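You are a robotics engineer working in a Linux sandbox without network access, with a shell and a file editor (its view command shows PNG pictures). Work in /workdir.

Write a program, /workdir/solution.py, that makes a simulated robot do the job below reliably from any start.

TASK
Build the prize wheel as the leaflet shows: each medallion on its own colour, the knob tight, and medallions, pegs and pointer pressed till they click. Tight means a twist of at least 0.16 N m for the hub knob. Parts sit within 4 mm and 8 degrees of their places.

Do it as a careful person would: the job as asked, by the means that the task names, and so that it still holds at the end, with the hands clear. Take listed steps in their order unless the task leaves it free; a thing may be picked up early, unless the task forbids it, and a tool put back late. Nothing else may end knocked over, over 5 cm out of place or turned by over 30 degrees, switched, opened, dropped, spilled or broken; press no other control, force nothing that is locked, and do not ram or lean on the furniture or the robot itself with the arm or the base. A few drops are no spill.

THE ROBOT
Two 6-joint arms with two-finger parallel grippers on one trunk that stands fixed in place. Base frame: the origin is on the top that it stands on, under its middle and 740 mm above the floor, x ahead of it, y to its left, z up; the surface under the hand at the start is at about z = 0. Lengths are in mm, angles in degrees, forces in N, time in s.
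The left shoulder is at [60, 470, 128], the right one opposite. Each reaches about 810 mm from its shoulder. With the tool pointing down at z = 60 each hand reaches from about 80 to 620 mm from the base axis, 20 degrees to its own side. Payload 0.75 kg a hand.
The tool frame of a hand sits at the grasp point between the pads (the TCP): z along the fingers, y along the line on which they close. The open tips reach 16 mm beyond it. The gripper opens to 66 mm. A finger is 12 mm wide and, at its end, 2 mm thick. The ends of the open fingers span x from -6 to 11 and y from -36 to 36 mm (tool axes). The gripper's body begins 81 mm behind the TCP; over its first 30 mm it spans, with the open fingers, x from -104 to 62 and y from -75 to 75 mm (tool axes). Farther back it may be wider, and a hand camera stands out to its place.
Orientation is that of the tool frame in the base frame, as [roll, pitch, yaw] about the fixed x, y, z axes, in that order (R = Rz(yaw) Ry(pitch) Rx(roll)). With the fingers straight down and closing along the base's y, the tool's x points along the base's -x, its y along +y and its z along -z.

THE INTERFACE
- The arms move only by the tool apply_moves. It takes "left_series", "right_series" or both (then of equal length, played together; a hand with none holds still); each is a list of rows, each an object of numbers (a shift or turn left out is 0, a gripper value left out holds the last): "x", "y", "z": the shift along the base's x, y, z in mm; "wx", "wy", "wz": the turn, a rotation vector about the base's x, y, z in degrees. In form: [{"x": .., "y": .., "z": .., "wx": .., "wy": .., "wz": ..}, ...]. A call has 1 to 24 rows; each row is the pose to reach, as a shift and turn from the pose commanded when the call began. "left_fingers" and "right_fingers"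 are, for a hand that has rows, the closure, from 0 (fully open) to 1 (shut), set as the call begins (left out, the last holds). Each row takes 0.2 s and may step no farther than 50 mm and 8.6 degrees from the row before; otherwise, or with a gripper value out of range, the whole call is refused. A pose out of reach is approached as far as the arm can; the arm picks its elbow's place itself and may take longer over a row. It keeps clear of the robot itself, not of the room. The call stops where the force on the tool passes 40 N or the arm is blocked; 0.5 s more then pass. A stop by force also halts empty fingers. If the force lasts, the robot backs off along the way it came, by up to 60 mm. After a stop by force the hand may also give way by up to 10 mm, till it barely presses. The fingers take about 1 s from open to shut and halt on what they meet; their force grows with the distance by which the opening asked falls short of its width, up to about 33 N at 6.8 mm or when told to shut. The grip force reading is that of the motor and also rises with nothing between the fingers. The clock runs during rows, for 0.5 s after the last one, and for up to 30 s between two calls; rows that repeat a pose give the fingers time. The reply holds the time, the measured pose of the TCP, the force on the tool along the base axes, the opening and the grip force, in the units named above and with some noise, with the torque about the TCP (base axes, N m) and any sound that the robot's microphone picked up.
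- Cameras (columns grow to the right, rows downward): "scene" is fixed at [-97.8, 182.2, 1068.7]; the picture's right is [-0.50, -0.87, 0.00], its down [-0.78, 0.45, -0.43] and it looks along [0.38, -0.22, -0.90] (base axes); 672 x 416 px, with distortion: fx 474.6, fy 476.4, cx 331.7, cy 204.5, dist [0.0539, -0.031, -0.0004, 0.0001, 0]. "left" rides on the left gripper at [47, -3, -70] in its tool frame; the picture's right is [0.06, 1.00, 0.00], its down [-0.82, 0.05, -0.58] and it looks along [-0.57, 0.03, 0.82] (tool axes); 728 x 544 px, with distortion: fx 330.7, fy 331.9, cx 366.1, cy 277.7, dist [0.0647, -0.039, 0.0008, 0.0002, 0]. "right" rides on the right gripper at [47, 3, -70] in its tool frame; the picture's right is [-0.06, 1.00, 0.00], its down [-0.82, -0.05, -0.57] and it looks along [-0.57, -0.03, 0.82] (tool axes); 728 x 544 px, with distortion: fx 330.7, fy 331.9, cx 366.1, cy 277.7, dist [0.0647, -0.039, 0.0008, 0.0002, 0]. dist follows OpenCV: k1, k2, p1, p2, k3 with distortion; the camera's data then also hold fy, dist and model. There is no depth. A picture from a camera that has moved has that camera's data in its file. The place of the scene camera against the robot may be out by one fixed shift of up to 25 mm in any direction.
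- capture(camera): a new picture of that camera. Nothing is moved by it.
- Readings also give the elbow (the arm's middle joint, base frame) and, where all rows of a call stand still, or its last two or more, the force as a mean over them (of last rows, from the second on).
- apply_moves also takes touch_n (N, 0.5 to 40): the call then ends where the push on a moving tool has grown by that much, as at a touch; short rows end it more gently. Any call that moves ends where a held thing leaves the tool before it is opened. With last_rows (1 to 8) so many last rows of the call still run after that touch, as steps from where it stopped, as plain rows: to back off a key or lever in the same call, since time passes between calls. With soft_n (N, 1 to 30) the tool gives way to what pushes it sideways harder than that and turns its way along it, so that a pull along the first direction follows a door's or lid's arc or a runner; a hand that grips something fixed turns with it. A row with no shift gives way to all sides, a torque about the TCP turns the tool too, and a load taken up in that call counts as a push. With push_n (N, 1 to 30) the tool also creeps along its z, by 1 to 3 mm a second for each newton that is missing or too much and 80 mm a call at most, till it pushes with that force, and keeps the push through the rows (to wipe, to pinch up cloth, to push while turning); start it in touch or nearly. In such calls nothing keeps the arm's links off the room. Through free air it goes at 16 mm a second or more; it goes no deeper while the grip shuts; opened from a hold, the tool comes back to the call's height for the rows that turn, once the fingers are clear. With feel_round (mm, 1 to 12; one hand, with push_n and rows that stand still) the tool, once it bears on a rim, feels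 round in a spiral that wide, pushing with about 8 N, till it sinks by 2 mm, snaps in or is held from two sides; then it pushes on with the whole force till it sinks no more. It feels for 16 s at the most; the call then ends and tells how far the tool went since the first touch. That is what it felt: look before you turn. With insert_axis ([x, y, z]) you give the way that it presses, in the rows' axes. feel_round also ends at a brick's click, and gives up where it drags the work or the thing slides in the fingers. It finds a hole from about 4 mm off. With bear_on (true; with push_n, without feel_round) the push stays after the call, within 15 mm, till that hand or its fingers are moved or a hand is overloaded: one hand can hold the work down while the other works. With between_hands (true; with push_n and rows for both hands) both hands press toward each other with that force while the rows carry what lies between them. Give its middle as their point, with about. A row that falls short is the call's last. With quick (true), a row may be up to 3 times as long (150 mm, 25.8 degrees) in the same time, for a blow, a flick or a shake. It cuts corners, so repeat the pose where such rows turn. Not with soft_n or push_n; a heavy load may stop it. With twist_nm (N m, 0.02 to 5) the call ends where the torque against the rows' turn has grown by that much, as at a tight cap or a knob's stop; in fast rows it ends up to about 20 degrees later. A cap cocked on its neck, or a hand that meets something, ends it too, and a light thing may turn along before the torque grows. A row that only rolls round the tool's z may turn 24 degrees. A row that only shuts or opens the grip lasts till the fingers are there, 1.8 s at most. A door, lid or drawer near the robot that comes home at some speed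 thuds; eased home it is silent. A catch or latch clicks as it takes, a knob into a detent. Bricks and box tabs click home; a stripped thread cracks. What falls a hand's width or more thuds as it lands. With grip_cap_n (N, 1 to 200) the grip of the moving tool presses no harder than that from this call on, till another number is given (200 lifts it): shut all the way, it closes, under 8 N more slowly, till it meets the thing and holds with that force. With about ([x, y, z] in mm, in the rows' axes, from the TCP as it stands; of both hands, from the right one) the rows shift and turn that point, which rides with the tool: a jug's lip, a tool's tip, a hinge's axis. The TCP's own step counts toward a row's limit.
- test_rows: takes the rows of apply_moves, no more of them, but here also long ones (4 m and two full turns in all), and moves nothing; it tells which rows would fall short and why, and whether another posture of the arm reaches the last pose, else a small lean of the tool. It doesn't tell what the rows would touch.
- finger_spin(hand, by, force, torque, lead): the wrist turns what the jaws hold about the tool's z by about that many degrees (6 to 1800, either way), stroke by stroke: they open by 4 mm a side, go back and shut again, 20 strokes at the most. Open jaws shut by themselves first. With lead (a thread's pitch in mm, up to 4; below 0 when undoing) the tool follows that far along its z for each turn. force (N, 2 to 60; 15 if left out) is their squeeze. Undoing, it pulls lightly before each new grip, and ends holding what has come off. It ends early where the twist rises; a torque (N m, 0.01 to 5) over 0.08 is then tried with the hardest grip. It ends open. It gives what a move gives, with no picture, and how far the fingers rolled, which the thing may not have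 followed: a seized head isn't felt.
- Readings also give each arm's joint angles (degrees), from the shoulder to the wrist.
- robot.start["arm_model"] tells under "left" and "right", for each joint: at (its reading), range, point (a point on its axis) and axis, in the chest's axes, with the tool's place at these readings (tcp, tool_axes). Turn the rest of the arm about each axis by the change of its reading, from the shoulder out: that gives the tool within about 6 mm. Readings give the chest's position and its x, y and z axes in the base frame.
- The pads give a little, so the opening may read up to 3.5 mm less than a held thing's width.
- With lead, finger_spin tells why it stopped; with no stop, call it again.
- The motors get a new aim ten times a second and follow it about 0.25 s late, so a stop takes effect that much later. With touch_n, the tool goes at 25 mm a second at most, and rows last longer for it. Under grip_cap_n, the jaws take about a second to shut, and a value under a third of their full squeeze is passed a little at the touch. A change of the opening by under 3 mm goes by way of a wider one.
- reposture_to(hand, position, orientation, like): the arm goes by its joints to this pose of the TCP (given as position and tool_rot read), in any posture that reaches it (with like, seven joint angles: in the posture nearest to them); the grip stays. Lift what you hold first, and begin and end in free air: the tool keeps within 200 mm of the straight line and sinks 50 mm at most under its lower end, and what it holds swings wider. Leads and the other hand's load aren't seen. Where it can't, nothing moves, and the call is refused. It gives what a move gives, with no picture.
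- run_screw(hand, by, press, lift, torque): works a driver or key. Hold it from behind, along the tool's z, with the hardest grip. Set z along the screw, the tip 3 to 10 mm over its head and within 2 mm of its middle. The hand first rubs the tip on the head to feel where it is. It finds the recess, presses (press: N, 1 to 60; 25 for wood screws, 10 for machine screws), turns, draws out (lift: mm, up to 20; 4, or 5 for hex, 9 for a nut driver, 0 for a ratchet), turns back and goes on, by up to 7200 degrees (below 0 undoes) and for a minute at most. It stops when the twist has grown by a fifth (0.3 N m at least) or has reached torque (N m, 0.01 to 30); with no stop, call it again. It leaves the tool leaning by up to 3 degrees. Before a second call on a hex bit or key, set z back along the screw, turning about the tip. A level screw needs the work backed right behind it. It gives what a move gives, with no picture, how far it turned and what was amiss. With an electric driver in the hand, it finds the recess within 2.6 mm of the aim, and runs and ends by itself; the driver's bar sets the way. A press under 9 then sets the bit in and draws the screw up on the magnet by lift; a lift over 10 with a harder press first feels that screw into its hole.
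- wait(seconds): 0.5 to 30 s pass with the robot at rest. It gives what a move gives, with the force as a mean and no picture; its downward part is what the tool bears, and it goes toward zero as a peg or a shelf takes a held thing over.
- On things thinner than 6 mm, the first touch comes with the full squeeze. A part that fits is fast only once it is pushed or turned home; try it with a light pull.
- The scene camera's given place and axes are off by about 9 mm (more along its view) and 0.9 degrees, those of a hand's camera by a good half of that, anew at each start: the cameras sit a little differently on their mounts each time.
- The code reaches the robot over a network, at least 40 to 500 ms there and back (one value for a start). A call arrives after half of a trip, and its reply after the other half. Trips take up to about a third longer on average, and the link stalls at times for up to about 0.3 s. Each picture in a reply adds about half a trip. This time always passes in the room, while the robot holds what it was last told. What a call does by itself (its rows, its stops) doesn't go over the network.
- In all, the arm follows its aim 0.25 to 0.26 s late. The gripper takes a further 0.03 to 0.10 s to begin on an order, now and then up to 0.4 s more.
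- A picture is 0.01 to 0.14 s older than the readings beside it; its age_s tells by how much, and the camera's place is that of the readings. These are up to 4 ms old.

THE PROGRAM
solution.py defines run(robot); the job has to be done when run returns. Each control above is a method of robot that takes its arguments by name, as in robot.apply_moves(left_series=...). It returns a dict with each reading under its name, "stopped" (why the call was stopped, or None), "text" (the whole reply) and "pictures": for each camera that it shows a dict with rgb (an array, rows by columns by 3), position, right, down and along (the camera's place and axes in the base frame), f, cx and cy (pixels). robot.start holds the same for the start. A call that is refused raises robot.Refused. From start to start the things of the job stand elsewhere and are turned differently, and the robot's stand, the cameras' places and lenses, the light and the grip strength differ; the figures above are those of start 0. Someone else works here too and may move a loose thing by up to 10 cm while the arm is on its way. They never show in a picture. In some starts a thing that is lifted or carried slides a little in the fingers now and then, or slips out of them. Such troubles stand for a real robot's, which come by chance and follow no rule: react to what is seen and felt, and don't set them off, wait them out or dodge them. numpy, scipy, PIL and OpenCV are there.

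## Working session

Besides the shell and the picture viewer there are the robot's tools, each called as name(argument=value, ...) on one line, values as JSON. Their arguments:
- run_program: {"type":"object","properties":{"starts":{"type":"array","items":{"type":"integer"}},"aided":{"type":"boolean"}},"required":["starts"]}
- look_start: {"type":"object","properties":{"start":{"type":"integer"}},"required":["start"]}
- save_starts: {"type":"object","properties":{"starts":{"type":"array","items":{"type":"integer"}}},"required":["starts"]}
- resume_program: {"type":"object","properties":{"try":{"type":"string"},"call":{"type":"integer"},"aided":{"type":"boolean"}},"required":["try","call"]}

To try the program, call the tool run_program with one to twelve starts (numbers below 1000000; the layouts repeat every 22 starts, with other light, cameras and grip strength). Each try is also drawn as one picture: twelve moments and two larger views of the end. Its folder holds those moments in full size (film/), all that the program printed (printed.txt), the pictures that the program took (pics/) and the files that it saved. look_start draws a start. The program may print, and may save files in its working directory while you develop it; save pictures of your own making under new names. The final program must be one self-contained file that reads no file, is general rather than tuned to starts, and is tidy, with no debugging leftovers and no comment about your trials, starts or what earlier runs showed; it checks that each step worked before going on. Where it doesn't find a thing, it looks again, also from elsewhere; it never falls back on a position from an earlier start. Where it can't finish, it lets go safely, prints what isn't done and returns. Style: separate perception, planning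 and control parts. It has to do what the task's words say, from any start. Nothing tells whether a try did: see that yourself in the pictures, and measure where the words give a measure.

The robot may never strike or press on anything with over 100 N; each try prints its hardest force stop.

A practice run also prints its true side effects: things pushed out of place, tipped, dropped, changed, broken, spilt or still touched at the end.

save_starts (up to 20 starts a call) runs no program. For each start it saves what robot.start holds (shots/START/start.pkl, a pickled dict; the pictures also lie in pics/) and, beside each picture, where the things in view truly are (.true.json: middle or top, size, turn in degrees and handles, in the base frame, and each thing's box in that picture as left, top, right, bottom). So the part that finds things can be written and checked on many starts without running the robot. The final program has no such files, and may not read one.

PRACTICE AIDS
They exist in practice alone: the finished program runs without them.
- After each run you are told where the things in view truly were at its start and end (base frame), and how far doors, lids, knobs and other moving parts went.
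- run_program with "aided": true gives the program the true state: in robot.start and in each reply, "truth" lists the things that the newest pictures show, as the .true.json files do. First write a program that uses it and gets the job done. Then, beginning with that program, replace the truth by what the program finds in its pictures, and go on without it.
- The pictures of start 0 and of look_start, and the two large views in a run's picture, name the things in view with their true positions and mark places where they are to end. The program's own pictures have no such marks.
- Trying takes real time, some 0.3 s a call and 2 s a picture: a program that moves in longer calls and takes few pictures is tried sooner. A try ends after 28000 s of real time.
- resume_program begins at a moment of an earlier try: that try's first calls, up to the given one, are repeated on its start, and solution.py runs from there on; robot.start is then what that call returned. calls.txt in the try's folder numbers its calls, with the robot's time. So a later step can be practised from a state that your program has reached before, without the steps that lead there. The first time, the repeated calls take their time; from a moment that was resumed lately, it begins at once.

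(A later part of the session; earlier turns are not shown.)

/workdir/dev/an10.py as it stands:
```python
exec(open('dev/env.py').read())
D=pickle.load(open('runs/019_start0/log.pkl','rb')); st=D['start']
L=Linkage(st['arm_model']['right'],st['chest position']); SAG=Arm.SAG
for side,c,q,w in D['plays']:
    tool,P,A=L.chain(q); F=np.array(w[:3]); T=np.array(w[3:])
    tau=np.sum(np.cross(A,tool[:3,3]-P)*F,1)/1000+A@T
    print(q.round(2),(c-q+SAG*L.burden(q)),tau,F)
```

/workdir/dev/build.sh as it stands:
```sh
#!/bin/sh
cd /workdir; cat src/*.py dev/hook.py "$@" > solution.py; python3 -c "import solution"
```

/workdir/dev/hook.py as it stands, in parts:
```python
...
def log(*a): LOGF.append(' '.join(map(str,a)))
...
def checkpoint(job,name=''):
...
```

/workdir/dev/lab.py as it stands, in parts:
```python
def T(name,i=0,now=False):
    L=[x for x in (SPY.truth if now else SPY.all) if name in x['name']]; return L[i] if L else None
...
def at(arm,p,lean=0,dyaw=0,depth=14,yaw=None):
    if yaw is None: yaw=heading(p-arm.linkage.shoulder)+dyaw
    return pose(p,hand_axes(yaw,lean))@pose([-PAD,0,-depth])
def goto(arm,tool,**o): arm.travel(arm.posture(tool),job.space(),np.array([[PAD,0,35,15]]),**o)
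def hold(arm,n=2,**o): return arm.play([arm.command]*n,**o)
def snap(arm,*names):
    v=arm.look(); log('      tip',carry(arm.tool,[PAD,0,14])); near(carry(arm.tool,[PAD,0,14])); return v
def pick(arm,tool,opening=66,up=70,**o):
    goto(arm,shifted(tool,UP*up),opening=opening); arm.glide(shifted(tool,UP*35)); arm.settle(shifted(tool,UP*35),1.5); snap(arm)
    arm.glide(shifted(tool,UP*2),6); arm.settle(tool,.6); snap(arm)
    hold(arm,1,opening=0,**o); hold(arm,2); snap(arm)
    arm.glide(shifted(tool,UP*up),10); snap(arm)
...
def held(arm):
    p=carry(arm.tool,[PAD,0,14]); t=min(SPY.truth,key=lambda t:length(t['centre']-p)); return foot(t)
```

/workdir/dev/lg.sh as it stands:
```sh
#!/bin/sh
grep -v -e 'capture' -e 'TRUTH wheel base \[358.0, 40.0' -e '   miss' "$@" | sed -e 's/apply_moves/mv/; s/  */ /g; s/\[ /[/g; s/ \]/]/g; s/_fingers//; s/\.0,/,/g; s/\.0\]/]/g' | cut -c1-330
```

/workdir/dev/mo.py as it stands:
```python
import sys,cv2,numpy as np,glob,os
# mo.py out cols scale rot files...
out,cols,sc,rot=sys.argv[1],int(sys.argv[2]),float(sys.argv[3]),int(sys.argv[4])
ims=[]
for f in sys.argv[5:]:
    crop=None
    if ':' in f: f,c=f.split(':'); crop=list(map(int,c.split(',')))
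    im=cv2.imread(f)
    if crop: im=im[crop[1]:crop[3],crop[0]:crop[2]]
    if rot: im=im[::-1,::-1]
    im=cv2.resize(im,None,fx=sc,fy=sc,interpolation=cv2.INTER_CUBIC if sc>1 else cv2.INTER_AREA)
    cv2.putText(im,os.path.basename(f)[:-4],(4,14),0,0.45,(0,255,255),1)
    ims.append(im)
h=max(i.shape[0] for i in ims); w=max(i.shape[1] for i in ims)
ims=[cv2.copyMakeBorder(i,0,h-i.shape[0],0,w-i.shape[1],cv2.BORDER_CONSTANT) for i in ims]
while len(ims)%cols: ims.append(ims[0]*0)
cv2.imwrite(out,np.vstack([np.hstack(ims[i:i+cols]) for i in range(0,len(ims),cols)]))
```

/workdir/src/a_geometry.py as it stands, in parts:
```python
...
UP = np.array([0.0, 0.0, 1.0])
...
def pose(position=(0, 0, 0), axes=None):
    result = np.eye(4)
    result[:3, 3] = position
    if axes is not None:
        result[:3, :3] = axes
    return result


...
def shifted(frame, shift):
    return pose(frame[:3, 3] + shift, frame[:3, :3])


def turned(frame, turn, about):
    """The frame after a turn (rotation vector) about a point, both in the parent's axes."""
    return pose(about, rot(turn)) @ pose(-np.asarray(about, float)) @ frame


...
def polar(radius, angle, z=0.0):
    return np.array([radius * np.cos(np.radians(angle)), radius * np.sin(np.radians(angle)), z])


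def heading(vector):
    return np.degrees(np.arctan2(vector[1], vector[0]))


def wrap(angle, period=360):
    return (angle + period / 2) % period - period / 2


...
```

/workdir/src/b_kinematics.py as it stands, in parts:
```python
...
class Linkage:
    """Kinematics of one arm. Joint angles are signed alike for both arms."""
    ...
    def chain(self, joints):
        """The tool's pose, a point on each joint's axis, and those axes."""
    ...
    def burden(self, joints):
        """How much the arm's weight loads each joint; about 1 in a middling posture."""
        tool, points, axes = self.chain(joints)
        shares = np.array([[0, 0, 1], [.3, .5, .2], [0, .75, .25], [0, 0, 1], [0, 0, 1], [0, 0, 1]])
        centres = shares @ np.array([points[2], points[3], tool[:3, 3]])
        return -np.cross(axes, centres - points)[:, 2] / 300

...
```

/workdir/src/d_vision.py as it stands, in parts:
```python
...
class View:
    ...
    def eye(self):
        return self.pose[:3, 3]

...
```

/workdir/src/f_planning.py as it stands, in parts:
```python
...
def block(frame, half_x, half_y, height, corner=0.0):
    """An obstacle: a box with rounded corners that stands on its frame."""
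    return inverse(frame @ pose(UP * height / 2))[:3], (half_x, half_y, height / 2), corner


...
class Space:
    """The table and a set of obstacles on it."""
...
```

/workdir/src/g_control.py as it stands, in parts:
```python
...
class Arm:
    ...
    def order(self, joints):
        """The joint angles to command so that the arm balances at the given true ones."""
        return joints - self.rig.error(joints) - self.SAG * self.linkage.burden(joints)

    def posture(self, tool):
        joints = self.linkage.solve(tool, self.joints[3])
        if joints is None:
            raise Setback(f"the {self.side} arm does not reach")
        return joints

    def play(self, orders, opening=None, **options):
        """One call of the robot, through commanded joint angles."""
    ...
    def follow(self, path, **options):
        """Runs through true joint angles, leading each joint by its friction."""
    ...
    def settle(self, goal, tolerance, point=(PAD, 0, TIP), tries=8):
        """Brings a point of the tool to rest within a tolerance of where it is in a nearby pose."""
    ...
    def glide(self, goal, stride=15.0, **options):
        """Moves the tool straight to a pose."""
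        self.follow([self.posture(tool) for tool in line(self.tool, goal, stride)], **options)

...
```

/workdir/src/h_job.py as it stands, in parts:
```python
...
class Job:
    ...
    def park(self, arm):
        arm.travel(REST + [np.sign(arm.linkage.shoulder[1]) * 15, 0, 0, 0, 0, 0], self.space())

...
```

```bash
cd /workdir; sed -i 's/019_start0/023_start0/; s/in D\[.plays.\]:/in D["plays"][-26:]:/; s/print(q.round(2),/print(q.round(0),/' dev/an10.py; python3 dev/an10.py
```

```text
[ 73.  26.  86.   0.  67. -81.] [ 0.2  -0.85 -0.27  0.36 -0.03 -0.39] [-0.17  2.26  1.36 -0.13 -0.04  0.01] [ 0.3 -0.2 -5. ]
[72. 26. 87.  1. 66. 85.] [ 0.05 -0.41  0.08 -0.42  0.42  0.57] [ 0.22 -0.6  -3.54  0.09 -2.27 -0.06] [ 3.2 11.4 -0.3]
[72. 26. 87.  1. 66. 99.] [ 0.01 -0.3  -0.1  -0.19  0.34  0.49] [ 0.73  0.81 -0.24  0.33 -0.62 -0.07] [-0.6  2.8 -2.4]
[73. 26. 87.  0. 66. 99.] [ 0.31  0.87 -0.5  -0.1   0.16  0.19] [ 0.04  0.86  3.62  0.01  2.38 -0.07] [ -3.3 -10.7   0.2]
[73. 26. 87.  0. 65. 99.] [ 0.06  0.15 -0.23 -0.24  0.74 -0.01] [ 0.24  0.16 -0.71  0.12 -0.65  0.07] [ 0.2  2.9 -1. ]
[73. 26. 87.  0. 66. 99.] [ 0.06  0.14 -0.19  0.18 -0.07  0.03] [-0.39 -0.14 -1.06 -0.19 -0.65  0.01] [ 1.9  3.3 -0.1]
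[73. 29. 89.  0. 61. 99.] [ 0.18  0.56  0.75  0.01 -0.54  0.31] [ 0.2  -1.35 -1.39  0.05 -0.37  0.  ] [0.3 2.4 2.6]
[73. 29. 89.  0. 61. 99.] [-0.04  0.14 -0.15  0.06 -0.09 -0.11] [ 0.2   0.41  0.09  0.07 -0.18  0.05] [-0.4  0.5 -1.2]
[73. 29. 89.  0. 61. 99.] [ 0.   -0.08  0.16 -0.07 -0.26  0.19] [-0.06  0.38  0.54  0.01  0.33  0.07] [-0.3 -0.9 -0.3]
[73. 29. 89.  0. 61. 99.] [ 0.   -0.01  0.07  0.11  0.04  0.03] [-0.05  0.6   1.29 -0.05  0.6   0.02] [-1.  -3.4 -0.7]
[73. 29. 89.  0. 61. 99.] [ 0.01 -0.03  0.11  0.11  0.02  0.04] [ 0.01  0.28  1.32 -0.02  0.76  0.04] [-1.4 -4.1  0.2]
[73. 26. 86.  0. 67. 99.] [ 0.13 -1.02 -0.15  0.04 -0.17  0.37] [ 0.11  2.84  1.92  0.02  0.09 -0.1 ] [-0.3 -0.9 -6.2]
[ 74.  22.  96. -23.  57.  82.] [ 0.4  -1.03  0.95 -0.29 -0.45 -0.17] [ 0.26  0.14 -3.2  -0.19 -2.12  0.15] [ 3.9 11.1 -2.1]
[ 74.  22.  97. -23.  57.  82.] [ 0.03 -0.22 -0.09  0.04  0.34 -0.08] [-0.08  0.97  1.07  0.07  0.26 -0.08] [-0.3 -1.7 -2. ]
[ 74.  22.  96. -23.  57.  82.] [ 0.03 -0.26  0.07 -0.06 -0.12  0.21] [ 0.21  0.7  -1.3  -0.22 -1.1  -0.08] [ 2.2  5.9 -2.4]
[ 74.  22.  97. -23.  56.  83.] [ 0.29  0.96  0.62 -0.12 -0.44  0.51] [-0.53 -1.18 -1.02 -0.38 -0.05 -0.08] [1.7 0.8 2.8]
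[ 74.  23.  97. -23.  55.  83.] [ 0.29  0.93  0.57  0.01 -0.22  0.22] [-0.37 -1.92 -1.53 -0.5  -0.25 -0.1 ] [1.5 0.8 4. ]
[ 74.  23.  98. -23.  54.  84.] [0.24 1.12 0.21 0.28 0.17 0.08] [-0.48 -1.46 -1.41 -0.57 -0.2  -0.14] [2.  1.5 3.2]
[ 74.  23.  97. -24.  54.  84.] [ 0.12  1.05 -0.14 -0.   -0.47 -0.36] [-0.88 -0.04  3.22  0.36  2.14  0.12] [ -3.  -11.1   2.1]
[ 74.  23.  98. -24.  53.  84.] [-0.17  1.25  0.54  0.43  0.09 -0.17] [ 0.21 -2.61 -2.31 -0.5  -0.6  -0.11] [0.8 2.2 5.1]
[ 74.  24.  98. -23.  54.  84.] [-0.45  1.25 -0.35  0.12 -0.01 -0.56] [ 0.42 -0.74  1.45  0.35  1.31  0.06] [-3.8 -5.7  3.2]
[ 74.  24.  98. -23.  54.  83.] [-0.65  1.27  0.58 -0.11 -0.29 -0.12] [ 0.82 -2.59 -0.52  0.15  0.63  0.09] [-3.5 -2.9  6.5]
[ 74.  24.  98. -23.  54.  83.] [-0.81  1.33  0.04 -0.37 -0.29  0.39] [ 0.58 -2.31  0.5   0.2   1.29 -0.08] [-3.8 -5.6  6.9]
[ 76.  23.  98. -23.  56.  85.] [ 0.2  -0.37  0.36  0.32 -0.07 -0.22] [ 0.32  0.13 -3.26 -0.39 -2.29 -0.09] [ 4.1 10.9 -2.6]
[ 76.  22.  98. -23.  55.  85.] [ 0.19 -0.31  0.21  0.23 -0.02 -0.3 ] [ 0.23  0.35 -2.93 -0.36 -1.98 -0.06] [ 3.9 10.5 -2.6]
[ 76.  19.  94. -21.  63.  81.] [-0.22 -0.61 -0.11  0.21 -0.35 -0.62] [ 0.21  2.46  1.6   0.42 -0.06  0.1 ] [-0.6  0.1 -5.8]
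```

```bash
cd /workdir; cat > dev/an10.py <<'E'
exec(open('dev/env.py').read())
from scipy.optimize import least_squares
R=[]
for d in sorted(glob.glob('runs/0[12]*_start0')):
    D=pickle.load(open(d+'/log.pkl','rb')); st=D['start']
    if 'plays' not in D: continue
    L=Linkage(st['arm_model']['right'],st['chest position'])
    for side,c,q,w in D['plays']:
        tool,P,A=L.chain(q); F=np.array(w[:3]); T=np.array(w[3:]); J=np.cross(A,tool[:3,3]-P)/1000
        R.append(np.r_[c-q,J@F+A@T,L.burden(q),J@polar(1,q[0]),J[:,2],J@polar(1,q[0]+90)])
R=np.array(R).reshape(-1,6,6)
def res(p):
    r=R[:,1]+p[:6]*(R[:,0]+p[6:12]*R[:,2]+p[12:]); u=R[:,3]
    return (r-u*(np.sum(r*u,1)/np.sum(u*u,1))[:,None])
s=least_squares(lambda p:res(p).ravel(),np.r_[np.ones(6),np.zeros(12)],loss='soft_l1',f_scale=.05)
print(s.x.reshape(3,6)); print(1.5*np.median(abs(res(s.x)),0))
E
python3 dev/an10.py
```

```text
[[ 0.69  1.19  1.04  0.11 -0.79  0.1 ]
 [10.25  0.63  0.91 -3.26  0.31 -9.47]
 [-0.04  0.03 -1.02 -0.1   0.47  0.02]]
[0.28 0.76 0.18 0.12 0.21 0.06]
```

```bash
cd /workdir; cat > dev/x4.py <<'E'
RESUME=('019_start0',491)
def closeups(arm,p,specs):
    for lean,dy,up in specs:
        g=shifted(at(arm,p,lean,dy),UP*up)
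        try: goto(arm,g,opening=66); hold(arm,2); snap(arm)
        except Setback as e: log(e)
def main(job):
    R,L=job.right,job.left; J=np.eye(6)
    # fork turn
    c=np.array([361,57,0.]); p=np.array([336,-20,62.]); g=at(R,p,20,yaw=heading(c-p))
    hold(R,4,opening=18); R.glide(shifted(g,UP*25)); R.settle(shifted(g,UP*22),1); R.glide(g,6); snap(R)
    for a0,a1,n in ((0,-30,6),(-30,-60,12),(-60,20,12)):
        R.follow([R.posture(turned(g,UP*a,c)) for a in np.linspace(a0,a1,n+1)[1:]]); snap(R); hold(R,10); snap(R)
    R.glide(shifted(R.tool,UP*70)); snap(R)
    closeups(R,np.array([361,-63,91.]),[(20,0,15),(35,40,15),(0,-70,20)])
    P=np.array([509,-274,12.]); closeups(R,P,[(20,0,30),(-25,0,35),(35,80,30),(35,-70,30)])
    job.park(R)
    S=np.array([495,57,50.]); closeups(L,S,[(35,0,25)])
    pick(L,at(L,S,20),opening=44,up=110)
    t=np.array([361,-63,91.]); g=at(L,t+UP*58,20); goto(L,shifted(g,[-15,25,10])); snap(L); L.settle(g,1); snap(L); g=shifted(L.tool,t+UP*7-held(L)); L.settle(g,.5); snap(L)
    checkpoint(job,'spacer hover')
    for d in (1.5,.5,.5): L.play([L.command+J[1]*d*x for x in (.33,.66,1,1)]); snap(L)
    for d in (25,50,73): L.glide(shifted(g,-UP*d),5); snap(L)
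    hold(L,4,opening=44); L.glide(shifted(L.tool,UP*70)); snap(L); job.park(L)
    pick(R,at(R,P,20),opening=44,up=110)
    dy=wrap(90-T('pointer',now=True)['yaw']); log('dy',dy)
    g=at(R,t+UP*20,20,yaw=heading(P-R.linkage.shoulder)+dy); goto(R,shifted(g,[-10,-30,10])); snap(R); R.settle(g,1); snap(R)
    checkpoint(job,'pointer hover')
E
dev/build.sh dev/lab.py dev/x4.py
```

```text
(no output)
```

resume_program(try="019_start0", call=491, aided=true)

```text
start 0: the program ran to its end; ended at 1114 s after 119 calls; force stops 0; side effects: none; picture: runs/024_start0/film.png
truly, at the start (base frame, mm): wheel base middle [358.0, 40.0, 45.0], turned -90.0 degrees; nylon bearing middle [386.0, -299.0, 10.0], turned 112.0 degrees; prize wheel middle [373.0, 316.0, 20.0], turned -60.0 degrees; long spacer middle [495.0, 57.0, 29.0], turned -103.0 degrees; red medallion middle [165.0, -375.0, 11.0], turned -103.0 degrees; yellow medallion middle [366.0, -188.0, 15.0], turned -4.0 degrees; green medallion middle [407.0, -472.0, 11.0], turned 142.0 degrees; blue medallion middle [275.0, -468.0, 11.0], turned 102.0 degrees; white medallion middle [347.0, -471.0, 11.0], turned -126.0 degrees; hub knob middle [156.0, -165.0, 9.0], turned -68.0 degrees; black medallion middle [190.0, -267.0, 11.0], turned 89.0 degrees; brass peg middle [500.0, 141.0, 15.0], turned -75.0 degrees; brass peg middle [189.0, -424.0, 15.0], turned -10.0 degrees; brass peg middle [152.0, -117.0, 15.0], turned 141.0 degrees; brass peg middle [448.0, -316.0, 19.0], turned 136.0 degrees; brass peg middle [516.0, -355.0, 15.0], turned -59.0 degrees
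truly, at the end (base frame, mm): wheel base middle [361.0, 38.0, 45.0], turned -90.0 degrees; prize wheel middle [361.0, 58.0, 50.0], turned -58.0 degrees; long spacer middle [360.0, -65.0, 51.0], turned -121.0 degrees; red medallion middle [165.0, -375.0, 11.0], turned -103.0 degrees; yellow medallion middle [416.0, 59.0, 53.0], turned 28.0 degrees; blue medallion middle [275.0, -468.0, 11.0], turned 102.0 degrees; hub knob middle [361.0, 58.0, 76.0], turned -144.0 degrees; black medallion middle [190.0, -267.0, 11.0], turned 89.0 degrees; brass peg middle [500.0, 141.0, 15.0], turned -75.0 degrees; brass peg middle [189.0, -424.0, 15.0], turned -10.0 degrees; brass peg middle [152.0, -117.0, 15.0], turned 141.0 degrees; brass peg middle [363.0, -24.0, 58.0], turned -167.0 degrees; brass peg middle [539.0, -357.0, 6.0], turned -96.0 degrees; brass peg middle [332.0, -425.0, 15.0], turned 98.0 degrees; red pointer middle [532.0, -273.0, 10.0], turned 67.0 degrees; fittings tray middle [403.0, -253.0, 7.0], turned -100.0 degrees
calls 610 real 274 robot 227
```

```bash
cd /workdir; dev/lg.sh runs/024_start0/log.txt | grep -v settle | grep -v 'mv .* 8 {}' | cut -c1-170; ls runs/024_start0/pics/*.png | xargs -n1 basename | tr '\n' ' '
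```

```text
#492 mv right 4 {'right': 0.73} t 894.6 [335.3 -14.8 121.5] f [2.3 3.2 -3.9] tq [0.01 0.01 0.08] op 18.5 0.2 
#493 mv right 3 {} t 896.1 [335.3 -16.8 105.6] f [-0.5 1.5 3.3] tq [-0.13 0.05 -0.08] op 18.5 0.1 
#496 mv right 4 {} t 902.7 [335.1 -18.1 78.2] f [-0.4 2. 4.3] tq [-0.15 0.07 -0.07] op 18.5 0.1 
 tip [336.99 -20.4 62.91]
 T base [361, 37, 45] yaw -90 tilt 0 [0, 91]
 T wheel [361, 58, 50] yaw -77 tilt 0 [34, 66]
 T medallion [414, 42, 53] yaw 9 tilt 0 [42, 63]
 T knob [361, 57, 76] yaw -144 tilt 0 [67, 85]
 T peg [337, -20, 58] yaw 175 tilt 4 [43, 74]
 T pointer [509, -274, 10] yaw 30 tilt 0 [0, 19]
 T tray [363, -260, 7] yaw -90 tilt 0 [0, 13]
#498 mv right 6 {} t 905.2 [299.4 5.1 77.6] f [-5. -11.5 0.3] tq [0.07 -0.01 0.08] op 18.5 0.2 
 tip [302.8 2.09 62.49]
 T wheel [361, 58, 50] yaw -104 tilt 0 [34, 66]
 T medallion [400, 20, 53] yaw -18 tilt 0 [42, 63]
 T peg [305, -1, 58] yaw 148 tilt 4 [43, 74]
#500 mv right 10 {} t 908.6 [299.6 5.5 77.9] f [-3.2 -9.8 0.] tq [0.1 -0.02 0.11] op 18.5 0.6 
 tip [302.94 2.64 62.76]
#502 mv right 12 {} t 912.5 [279.6 43. 77.8] f [-4.2 -14.3 -1.] tq [0.02 0.07 0.11] op 18.5 0.2 
 tip [283.85 39.28 63.42]
 T wheel [361, 58, 50] yaw -134 tilt 0 [34, 66]
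 T medallion [376, 5, 53] yaw -48 tilt 0 [42, 63]
 T peg [283, 36, 58] yaw 117 tilt 4 [43, 74]
 T tray [373, 316, 7] yaw -80 tilt 0 [0, 13]
#504 mv right 10 {} t 915.8 [279.4 43.9 77.5] f [-3.1 -12. 0.2] tq [0.07 0.02 0.1] op 18.5 0.1 
 tip [283.78 39.85 63.55]
 T wheel [361, 58, 50] yaw -135 tilt 0 [34, 66]
 T medallion [375, 5, 53] yaw -49 tilt 0 [42, 63]
 T peg [282, 37, 58] yaw 117 tilt 4 [43, 74]
#506 mv right 12 {} t 919.7 [364.8 -22. 78.2] f [-8.1 -10.1 0.4] tq [0.02 -0.09 -0.07] op 18.5 0.0 
 tip [365.81 -23.66 63.71]
 T wheel [361, 57, 50] yaw -59 tilt 0 [34, 66]
 T medallion [416, 58, 53] yaw 27 tilt 0 [42, 63]
 T peg [363, -24, 58] yaw -167 tilt 3 [43, 74]
#508 mv right 10 {} t 923.1 [365.1 -21.5 78.7] f [-7.1 -7.9 -0.1] tq [0.03 -0.05 -0.12] op 18.5 0.5 
 tip [366.12 -23.31 63.96]
 T wheel [361, 57, 50] yaw -58 tilt 0 [34, 66]
 T medallion [416, 59, 53] yaw 28 tilt 0 [42, 63]
#510 mv right 5 {} t 925.5 [365.3 -21.5 145.7] f [0.7 -0.2 -5.3] tq [0.1 -0.06 0.09] op 18.5 0.1 
 tip [366.48 -23.68 130.97]
 T peg [364, -24, 58] yaw -167 tilt 3 [43, 74]
 T leaflet [635, 38, 133] yaw -91 tilt 0 [0, 265]
#512 mv right 6 {'right': 0.0} t 928.1 [361.7 -60.8 119.2] f [8. 9.5 -0.5] tq [-0.07 0.11 0.09] op 65.8 0.1 
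#513 mv right 2 {} t 929.4 [361.3 -61.3 119.3] f [8.2 9.7 -0.5] tq [-0.14 0.1 0.12] op 65.8 0.1 
 tip [363.42 -64.32 103.88]
#515 mv right 9 {'right': 0.0} t 932.7 [362.7 -65.9 120.] f [0.6 1.4 4.2] tq [-0.03 0.12 0.03] op 65.8 0.0 
#516 mv right 2 {} t 934.0 [362.8 -66.3 119.5] f [0.4 0.4 2.8] tq [-0.01 0.12 0.09] op 65.8 0.0 
 tip [362.5 -63.65 105.14]
#518 mv right 21 {'right': 0.0} t 939.7 [364.3 -60.5 124.1] f [2.5 2. 3.4] tq [0. 0.09 0.15] op 65.8 0.0 
#519 mv right 2 {} t 940.9 [364.2 -60.5 123.] f [1.6 -0.1 3.4] tq [0.01 0.13 0.07] op 65.8 0.0 
 tip [361.09 -64.14 109.74]
#521 mv right 9 {'right': 0.0} t 944.1 [510.7 -274.1 58.3] f [0.9 1. 3.6] tq [0. 0.07 -0.11] op 65.8 0.1 
#522 mv right 2 {} t 945.4 [511.1 -273.9 57.] f [0.4 1.5 3.6] tq [-0.07 0.14 -0.09] op 65.8 0.1 
 tip [511.01 -276.95 41.31]
#524 mv right 7 {'right': 0.0} t 948.2 [519.6 -266.7 57.4] f [-18. -7.5 -1.6] tq [0.07 0.02 0.1] op 65.8 0.0 
#525 mv right 2 {} t 949.4 [519.7 -266.5 58.1] f [-19.8 -8.6 -1.1] tq [0.12 -0.09 0.12] op 65.8 0.1 
 tip [510.16 -273.82 49.26]
#527 mv right 17 {'right': 0.0} t 954.4 [513.5 -277.8 51.7] f [13.7 2.2 -2.9] tq [-0.06 0.09 -0.01] op 65.8 0.1 
#528 mv right 2 {} t 955.6 [513.4 -277.5 52.] f [5.6 2.1 -2.9] tq [0.05 -0.02 -0.2] op 65.8 0.0 
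 tip [510.89 -274.49 39.37]
 T bearing [361, 57, 28] yaw 145 tilt 0 [22, 34]
#530 mv right 24 {'right': 0.0} t 961.9 [499.1 -276.9 37.7] f [8.5 6.1 -3.1] tq [0.01 0.09 0.04] op 65.8 0.1 
#531 mv right 3 {'right': 0.0} t 963.5 [506.4 -265.8 51.3] f [9.2 6.7 -3.] tq [0.01 0.11 0.05] op 65.8 0.0 
#532 mv right 2 {} t 964.8 [506.6 -266.2 51.4] f [10.7 7.1 -3.] tq [-0.08 0.17 -0.01] op 65.8 0.1 
 tip [509.2 -274.42 39.09]
 T peg [539, -357, 6] yaw -96 tilt 90 [-2, 14]
 T pointer [532, -273, 10] yaw 67 tilt 0 [0, 19]
 T tray [405, -253, 7] yaw -94 tilt 0 [0, 13]
#534 mv right 14 {} t 969.0 [255.9 -521.1 257.5] f [4.9 -0.6 4.] tq [-0.08 -0.07 -0.13] op 65.8 0.1 
#535 mv left 18 {'left': 0.0} t 973.5 [494.7 71. 86.9] f [-8.8 8.4 0.1] tq [0.12 0.11 0.01] op 65.9 0.0 
#536 mv left 2 {} t 974.8 [495.2 70.5 87.3] f [-7.4 6.9 0.2] tq [0.09 0.14 -0.03] op 65.9 0.1 
 tip [493.56 54.03 76.28]
#538 mv left 4 {'left': 0.33} t 976.9 [495.3 67.1 174.6] f [-14.1 12.2 -5.1] tq [-0.01 -0.04 0.08] op 44.0 0.1 
#539 mv left 6 {} t 979.0 [497.2 67.3 101.4] f [2.1 -2.6 3.9] tq [0.1 0.12 0.05] op 44.0 0.1 
 tip [495.45 56.33 85.44]
#542 mv left 6 {} t 984.0 [497.4 67.5 66.7] f [2.6 -2.6 3.8] tq [0.06 0.15 0.09] op 44.0 0.1 
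 tip [495.75 56.64 49.11]
#548 mv left 1 {'left': 1.0} t 995.8 [497.8 68.6 62.9] f [0.3 -0.2 0.4] tq [0.1 0.04 0.02] op 16.9 33.0 
#549 mv left 2 {} t 997.0 [497.8 68.6 62.9] f [0.1 0.4 0.2] tq [0.12 0.12 0.02] op 16.9 32.8 
 tip [495.73 56.38 49.35]
 T spacer [497, 60, 29] yaw -103 tilt 1 [0, 59]
#551 mv left 12 {} t 1001.0 [496.4 68.2 173.4] f [-14.2 13.1 -6.5] tq [-0.06 -0.09 0.01] op 16.9 32.9 
 tip [495.26 57.12 160.28]
 T spacer [497, 61, 140] yaw -103 tilt 1 [111, 169]
#553 mv left 5 {} t 1003.4 [347.1 -31.2 168.1] f [10.8 -17.4 3.7] tq [0.12 0.07 -0.02] op 16.8 33.1 
 tip [342.99 -40.6 154.83]
 T spacer [346, -40, 135] yaw -121 tilt 1 [106, 164]
#555 mv left 10 {} t 1006.8 [366.4 -53.9 163.] f [8.9 -13.4 4.4] tq [0.04 0.13 -0.05] op 16.8 32.9 
 tip [361.72 -64.22 149.33]
 T spacer [365, -63, 130] yaw -120 tilt 1 [101, 159]
 tip [357.57 -64.7 146.85]
 T spacer [361, -64, 127] yaw -121 tilt 1 [98, 156]
CHECKPOINT 565 spacer hover
#566 mv left 4 {} t 1029.1 [362.9 -55.6 154.7] f [-0.7 2.4 2.] tq [0.14 0.03 0.] op 16.8 32.3 
 tip [358.25 -65.74 140.75]
 T spacer [361, -65, 121] yaw -121 tilt 1 [92, 151]
#568 mv left 4 {} t 1031.4 [362.3 -56.3 150.7] f [3.1 -5.8 7.4] tq [0.29 0.11 0.] op 16.8 32.9 
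 tip [357.51 -66.27 136.22]
 T spacer [360, -65, 117] yaw -121 tilt 0 [88, 146]
#570 mv left 4 {} t 1033.7 [361.8 -55.7 143.3] f [-2.4 3.2 1.3] tq [0.14 0.11 -0.04] op 16.8 32.9 
 tip [357.18 -65.65 129.57]
 T spacer [360, -64, 110] yaw -121 tilt 1 [81, 139]
#572 mv left 2 {} t 1035.6 [362.1 -54.6 132.7] f [10.4 -18.3 2.7] tq [0.11 0.15 -0.11] op 16.8 32.9 
 tip [357.08 -65.05 119.26]
 T spacer [360, -64, 100] yaw -120 tilt 1 [71, 129]
#574 mv left 5 {} t 1038.0 [362.1 -54.3 110.4] f [6.8 -12.2 2.5] tq [0.1 0.1 0.12] op 16.8 33.3 
 tip [357.27 -64.72 96.67]
 T spacer [360, -64, 77] yaw -121 tilt 1 [48, 106]
#576 mv left 5 {} t 1040.4 [363. -54.7 89.7] f [0.5 -0.9 4.3] tq [0.19 0.05 -0.05] op 16.8 32.8 
 tip [357.48 -65.64 75.86]
 T spacer [360, -65, 57] yaw -121 tilt 0 [28, 86]
#578 mv left 4 {'left': 0.33} t 1043.5 [362.7 -54.9 89.3] f [-1.6 0.9 -0.1] tq [0. -0.03 -0.01] op 43.8 0.0 
#579 mv left 5 {} t 1045.3 [361.9 -55.5 162.1] f [-9.6 17.3 -5.6] tq [-0.03 -0.12 -0.02] op 43.8 0.2 
 tip [356.97 -65.56 148.59]
 T spacer [360, -65, 51] yaw -121 tilt 0 [22, 80]
#581 mv left 22 {} t 1051.4 [248.2 515.6 258.7] f [4.6 0.6 5.2] tq [0.08 -0.09 0.03] op 43.8 0.1 
#582 mv right 11 {'right': 0.33} t 1054.5 [509.3 -269.9 137.] f [-8.8 -4.2 -2.4] tq [-0.07 0.09 -0.07] op 43.8 0.1 
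#583 mv right 5 {} t 1056.4 [510.2 -271.9 62.7] f [1.3 2.2 2.9] tq [-0.01 0.14 0.05] op 43.8 0.0 
 tip [509.75 -273.67 45.96]
#587 mv right 6 {} t 1064.0 [510.5 -271.5 32.5] f [0.3 -0.9 6.7] tq [-0.21 0.22 0.] op 43.8 0.0 
 tip [510.14 -274.95 11.78]
 T tray [402, -253, 7] yaw -94 tilt 0 [0, 13]
#597 mv right 1 {'right': 1.0} t 1090.0 [510.7 -276.3 26.6] f [5.8 -2.3 4.9] tq [-0.1 0.27 1.04] op 24.6 33.1 
#598 mv right 2 {} t 1091.2 [510.7 -276.3 26.6] f [5.7 -1.9 4.1] tq [-0.11 0.28 1.05] op 24.6 33.1 
 tip [511. -279.59 11.29]
 T base [361, 38, 45] yaw -90 tilt 0 [0, 91]
 T wheel [361, 58, 50] yaw -58 tilt 0 [34, 66]
 T knob [361, 58, 76] yaw -144 tilt 0 [67, 85]
 T tray [402, -245, 7] yaw -97 tilt 0 [0, 13]
#600 mv right 12 {} t 1095.0 [504. -268.7 131.1] f [-1.9 -1.1 -4.8] tq [-0.06 -0.11 0.12] op 0.0 26.0 
 tip [503.59 -271.64 115.87]
 T tray [403, -253, 7] yaw -100 tilt 0 [0, 13]
dy 23.0
#602 mv right 6 {} t 1097.7 [344. -88. 128.6] f [4.6 5.9 -0.4] tq [0.11 -0.01 0.12] op 0.0 25.7 
 tip [345.57 -91.75 113.32]
#604 mv right 10 {} t 1101.0 [354.7 -60.3 120.4] f [-0.8 -2.8 -0.8] tq [-0.03 -0.05 0.] op 0.0 25.8 
 tip [360.88 -62.45 111.06]
CHECKPOINT 610 pointer hover
555_right.png 561_right.png 563_right.png 566_right.png 568_right.png 570_right.png 572_right.png 574_right.png 576_right.png 579_right.png 582_right.png 585_right.png 588_right.png 591_right.png 594_right.png 599_right.png 603_left.png 607_left.png 613_left.png 616_left.png 618_left.png 620_left.png 622_left.png 632_left.png 634_left.png 636_left.png 638_left.png 640_left.png 642_left.png 644_left.png 647_left.png 653_right.png 664_right.png 667_right.png 669_right.png 671_right.png 678_right.png 
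```

View /workdir/runs/024_start0/film.png

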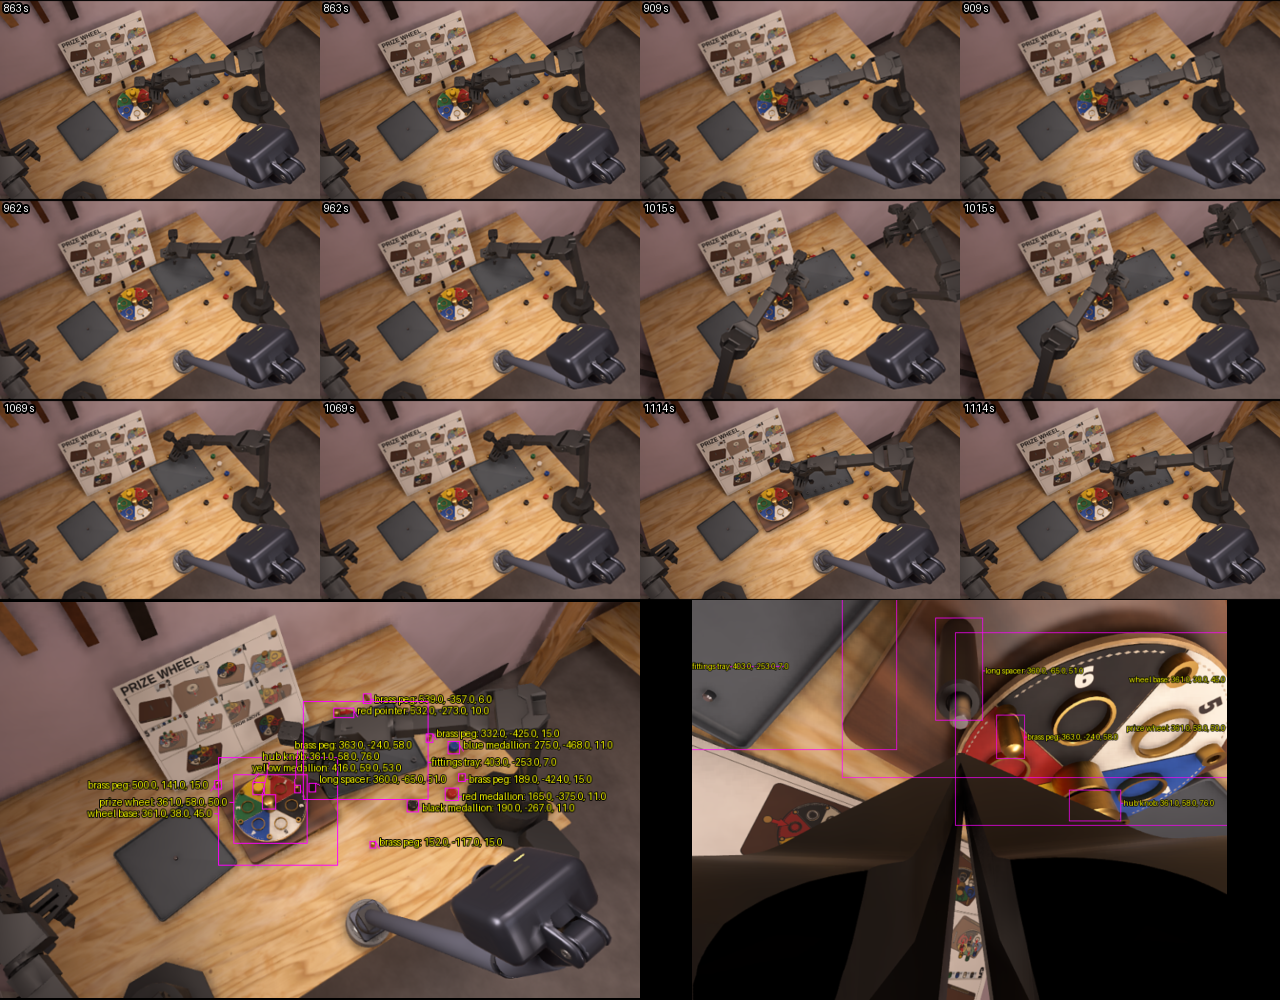

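```bash
cd /workdir; python3 dev/mo.py out/a.png 3 0.7 1 runs/024_start0/pics/{576,579,585,588,591}_right.png runs/024_start0/pics/{603,622,632,636}_left.png
cat > dev/x4.py <<'E'
RESUME=('024_start0',610)
def main(job):
    R,L=job.right,job.left; J=np.eye(6)
    job.space=lambda:Space([block(pose([360,40,0]),105,125,91),block(pose([400,-250,0]),200,200,14)])
    P=np.array([532,-273,13.]); t=np.array([360,-64.5,91.])
    pick(R,at(R,P,20,yaw=-10),opening=36,up=50)
    g=at(R,t+UP*20,20,yaw=13); goto(R,shifted(g,[-30,-10,10])); snap(R); R.settle(g,1); snap(R)
    checkpoint(job,'pointer hover')
    for d in (1.5,.5,.5,.5,.5,.5,.5,.5,.5):
        r=R.play([R.command+J[1]*d*x for x in (.33,.66,1,1)]); snap(R)
        if 'snap' in r['text']: break
    R.play([R.order(R.joints)]*2); hold(R,4,opening=36); R.glide(shifted(R.tool,UP*40)); snap(R)
    checkpoint(job,'pointer done')
    # lying peg at (539,-357)
    p=np.array([539,-357,6.]); g=at(R,p,0,yaw=-6); goto(R,shifted(g,UP*50)); snap(R)
    checkpoint(job,'over lying')
E
dev/build.sh dev/lab.py dev/x4.py
```

```text
(no output)
```

View /workdir/out/a.png

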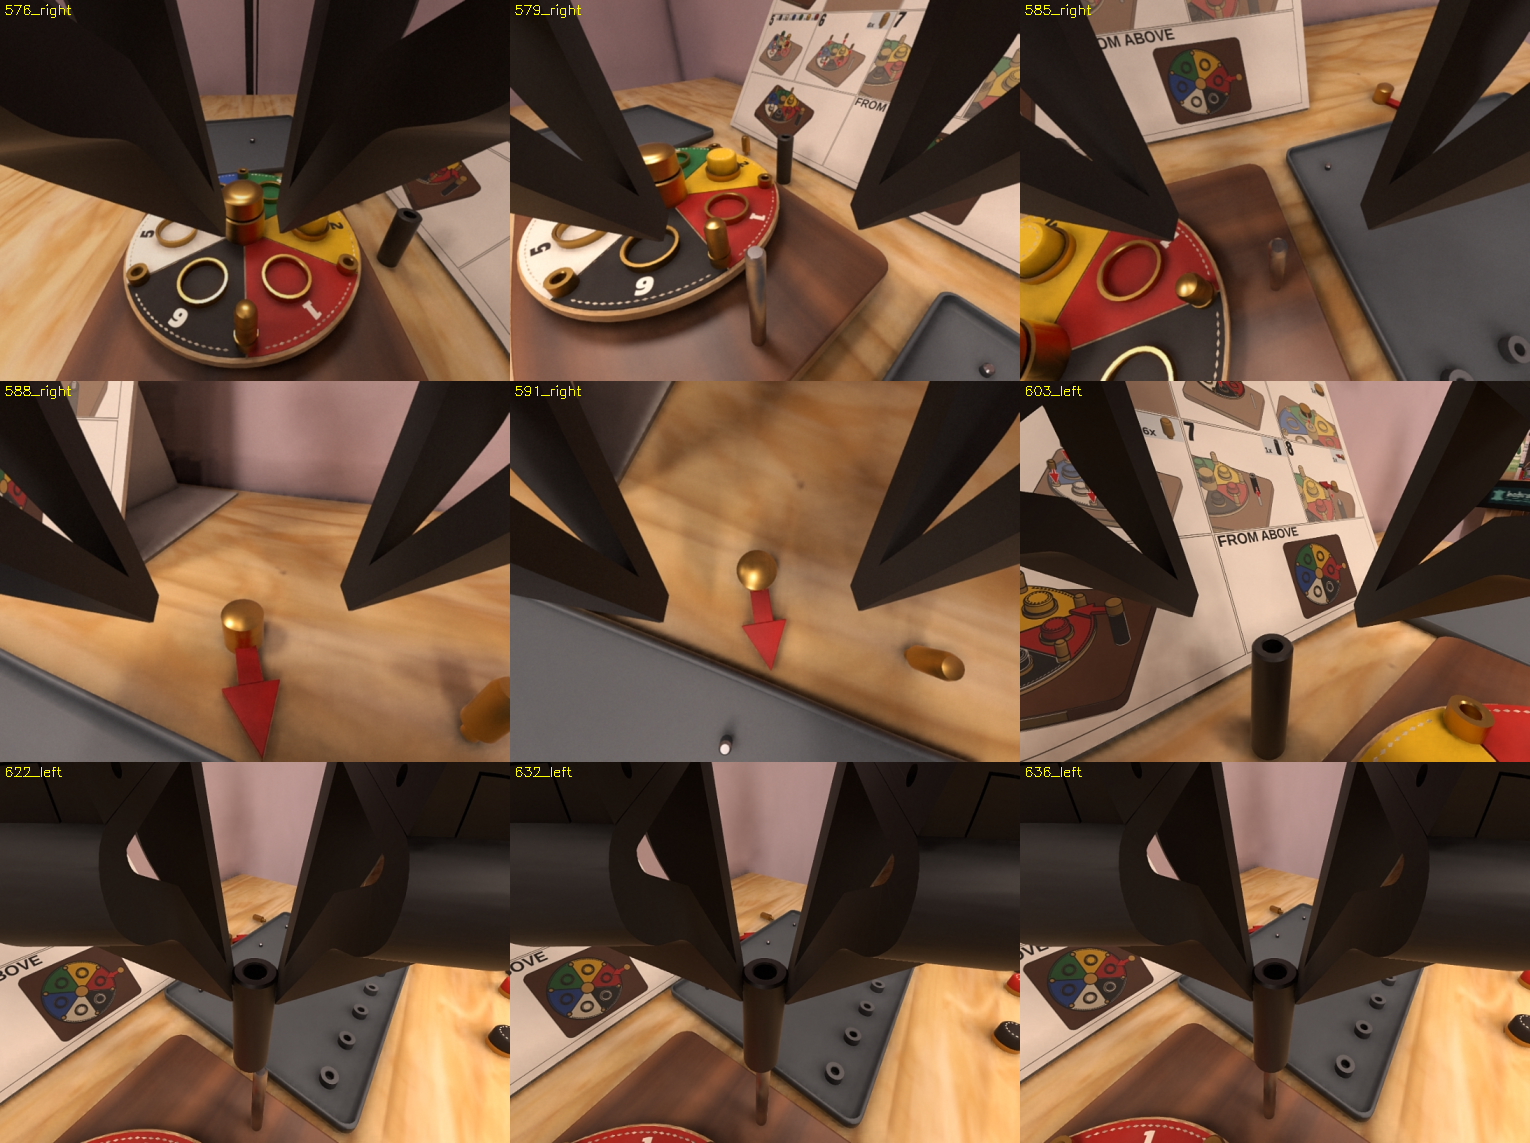

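```bash
cd /workdir; python3 - <<'E'
s=open('dev/x4.py').read()
s+='''    pick(R,g,opening=30,up=40)
    q=np.array([400,-270,10.]); yaw=heading(q-R.linkage.shoulder)-45
    g=at(R,q,0,yaw=yaw); goto(R,shifted(g,UP*30)); R.settle(shifted(g,UP*7),1); R.glide(g,3); hold(R,4,opening=30); R.glide(shifted(g,UP*50)); snap(R)
    checkpoint(job,'relaid')
'''
open('dev/x4.py','w').write(s)
E
dev/build.sh dev/lab.py dev/x4.py
```

```text
(no output)
```

resume_program(try="024_start0", call=610, aided=true)

```text
start 0: the program ran to its end; ended at 1154 s after 20 calls; force stops 0; side effects: none; picture: runs/025_start0/film.png
truly, at the start (base frame, mm): wheel base middle [358.0, 40.0, 45.0], turned -90.0 degrees; nylon bearing middle [386.0, -299.0, 10.0], turned 112.0 degrees; prize wheel middle [373.0, 316.0, 20.0], turned -60.0 degrees; long spacer middle [495.0, 57.0, 29.0], turned -103.0 degrees; red medallion middle [165.0, -375.0, 11.0], turned -103.0 degrees; yellow medallion middle [366.0, -188.0, 15.0], turned -4.0 degrees; green medallion middle [407.0, -472.0, 11.0], turned 142.0 degrees; blue medallion middle [275.0, -468.0, 11.0], turned 102.0 degrees; white medallion middle [347.0, -471.0, 11.0], turned -126.0 degrees; hub knob middle [156.0, -165.0, 9.0], turned -68.0 degrees; black medallion middle [190.0, -267.0, 11.0], turned 89.0 degrees; brass peg middle [500.0, 141.0, 15.0], turned -75.0 degrees; brass peg middle [189.0, -424.0, 15.0], turned -10.0 degrees; brass peg middle [152.0, -117.0, 15.0], turned 141.0 degrees; brass peg middle [448.0, -316.0, 19.0], turned 136.0 degrees; brass peg middle [516.0, -355.0, 15.0], turned -59.0 degrees
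truly, at the end (base frame, mm): wheel base middle [361.0, 38.0, 45.0], turned -90.0 degrees; prize wheel middle [361.0, 58.0, 50.0], turned -58.0 degrees; long spacer middle [360.0, -65.0, 51.0], turned -121.0 degrees; red medallion middle [165.0, -375.0, 11.0], turned -103.0 degrees; yellow medallion middle [416.0, 59.0, 53.0], turned 28.0 degrees; green medallion middle [407.0, -472.0, 11.0], turned 142.0 degrees; blue medallion middle [275.0, -468.0, 11.0], turned 102.0 degrees; white medallion middle [347.0, -471.0, 11.0], turned -126.0 degrees; hub knob middle [361.0, 58.0, 76.0], turned -144.0 degrees; black medallion middle [190.0, -267.0, 11.0], turned 89.0 degrees; brass peg middle [500.0, 141.0, 15.0], turned -75.0 degrees; brass peg middle [189.0, -424.0, 15.0], turned -10.0 degrees; brass peg middle [152.0, -117.0, 15.0], turned 141.0 degrees; brass peg middle [363.0, -24.0, 58.0], turned -167.0 degrees; brass peg middle [539.0, -357.0, 6.0], turned -96.0 degrees; brass peg middle [332.0, -425.0, 15.0], turned 98.0 degrees
,20,yaw=-10),opening=36,up=50)
    ~~~~^^^^^^^^^^^^^^^^^^^^^^^^^^^^^^^^^^^^^^^
  File "solution.py", line 1096, in pick
    arm.glide(shifted(tool,UP*up),10); snap(arm)
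    ~~~~~~~~~^^^^^^^^^^^^^^^^^^^^^^^^
  File "solution.py", line 924, in glide
    self.follow([self.posture(tool) for tool in line(self.tool, goal, stride)], **options)
    ~~~~~~~~~~~^^^^^^^^^^^^^^^^^^^^^^^^^^^^^^^^^^^^^^^^^^^^^^^^^^^^^^^^^^^^^^^^^^^^^^^^^^^
  File "solution.py", line 890, in follow
    raise Setback(f"the {self.side} arm was held up ({reply['stopped']})")
<run_path>.Setback: the right arm was held up (None)

calls 630 real 346 robot 56
```

```bash
cd /workdir; dev/lg.sh runs/025_start0/log.txt | grep -v settle | grep -v 'mv .* 8 {}' | cut -c1-170; ls runs/025_start0/pics/*.png | xargs -n1 basename | tr '\n' ' '
```

```text
#611 mv right 12 {'right': 0.45} t 1117.1 [533.1 -270.3 81.1] f [1.7 0.7 3.9] tq [0. 0.11 0.07] op 36.0 0.0 
#612 mv right 2 {} t 1118.5 [532.3 -268.1 65.8] f [0.5 0.7 3.2] tq [-0.1 0.1 -0.09] op 36.0 0.1 
 tip [532.35 -272.54 46.9]
 T base [361, 38, 45] yaw -90 tilt 0 [0, 91]
 T wheel [361, 58, 50] yaw -58 tilt 0 [34, 66]
 T spacer [360, -65, 51] yaw -121 tilt 0 [22, 80]
 T medallion [416, 59, 53] yaw 28 tilt 0 [42, 63]
 T knob [361, 58, 76] yaw -144 tilt 0 [67, 85]
 T peg [539, -357, 6] yaw -96 tilt 90 [-2, 14]
 T pointer [532, -273, 10] yaw 67 tilt 0 [0, 19]
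 T tray [403, -253, 7] yaw -100 tilt 0 [0, 13]
 T leaflet [648, 40, 133] yaw -88 tilt 0 [0, 265]
#617 mv right 6 {} t 1128.4 [534.3 -267.8 37.2] f [0.3 0.7 10.9] tq [0.1 0.22 0.12] op 35.7 0.1 
 tip [536.77 -271.34 21.67]
 T pointer [536, -271, 10] yaw 67 tilt 0 [0, 19]
#627 mv right 1 {'right': 1.0} t 1150.0 [533.8 -255.4 36.9] f [-1.7 2.8 23.9] tq [0.12 0.08 -0.03] op 0.0 25.6 
#628 mv right 2 {} t 1151.2 [533.7 -255.4 36.9] f [-1.5 2.1 24.3] tq [0.08 0.08 -0.06] op 0.0 25.5 
 tip [534.59 -259.91 22.04]
 T pointer [533, -275, 10] yaw 67 tilt 0 [0, 19]
#630 mv right 5 {} t 1153.6 [516.8 -273.6 43.5] f [-0.3 0.1 -5.9] tq [0.05 -0.09 -0.05] op 0.0 25.9 
Traceback (most recent call last):
 File "solution.py", line 1067, in run
 main(job)
 ~~~~^^^^^
 File "solution.py", line 1109, in main
 pick(R,at(R,P,20,yaw=-10),opening=36,up=50)
 ~~~~^^^^^^^^^^^^^^^^^^^^^^^^^^^^^^^^^^^^^^^
 File "solution.py", line 1096, in pick
 arm.glide(shifted(tool,UP*up),10); snap(arm)
 ~~~~~~~~~^^^^^^^^^^^^^^^^^^^^^^^^
 File "solution.py", line 924, in glide
 self.follow([self.posture(tool) for tool in line(self.tool, goal, stride)], **options)
 ~~~~~~~~~~~^^^^^^^^^^^^^^^^^^^^^^^^^^^^^^^^^^^^^^^^^^^^^^^^^^^^^^^^^^^^^^^^^^^^^^^^^^^
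 File "solution.py", line 890, in follow
 raise Setback(f"the {self.side} arm was held up ({reply['stopped']})")
<run_path>.Setback: the right arm was held up (None)
680_right.png 686_right.png 696_right.png 699_right.png 
```

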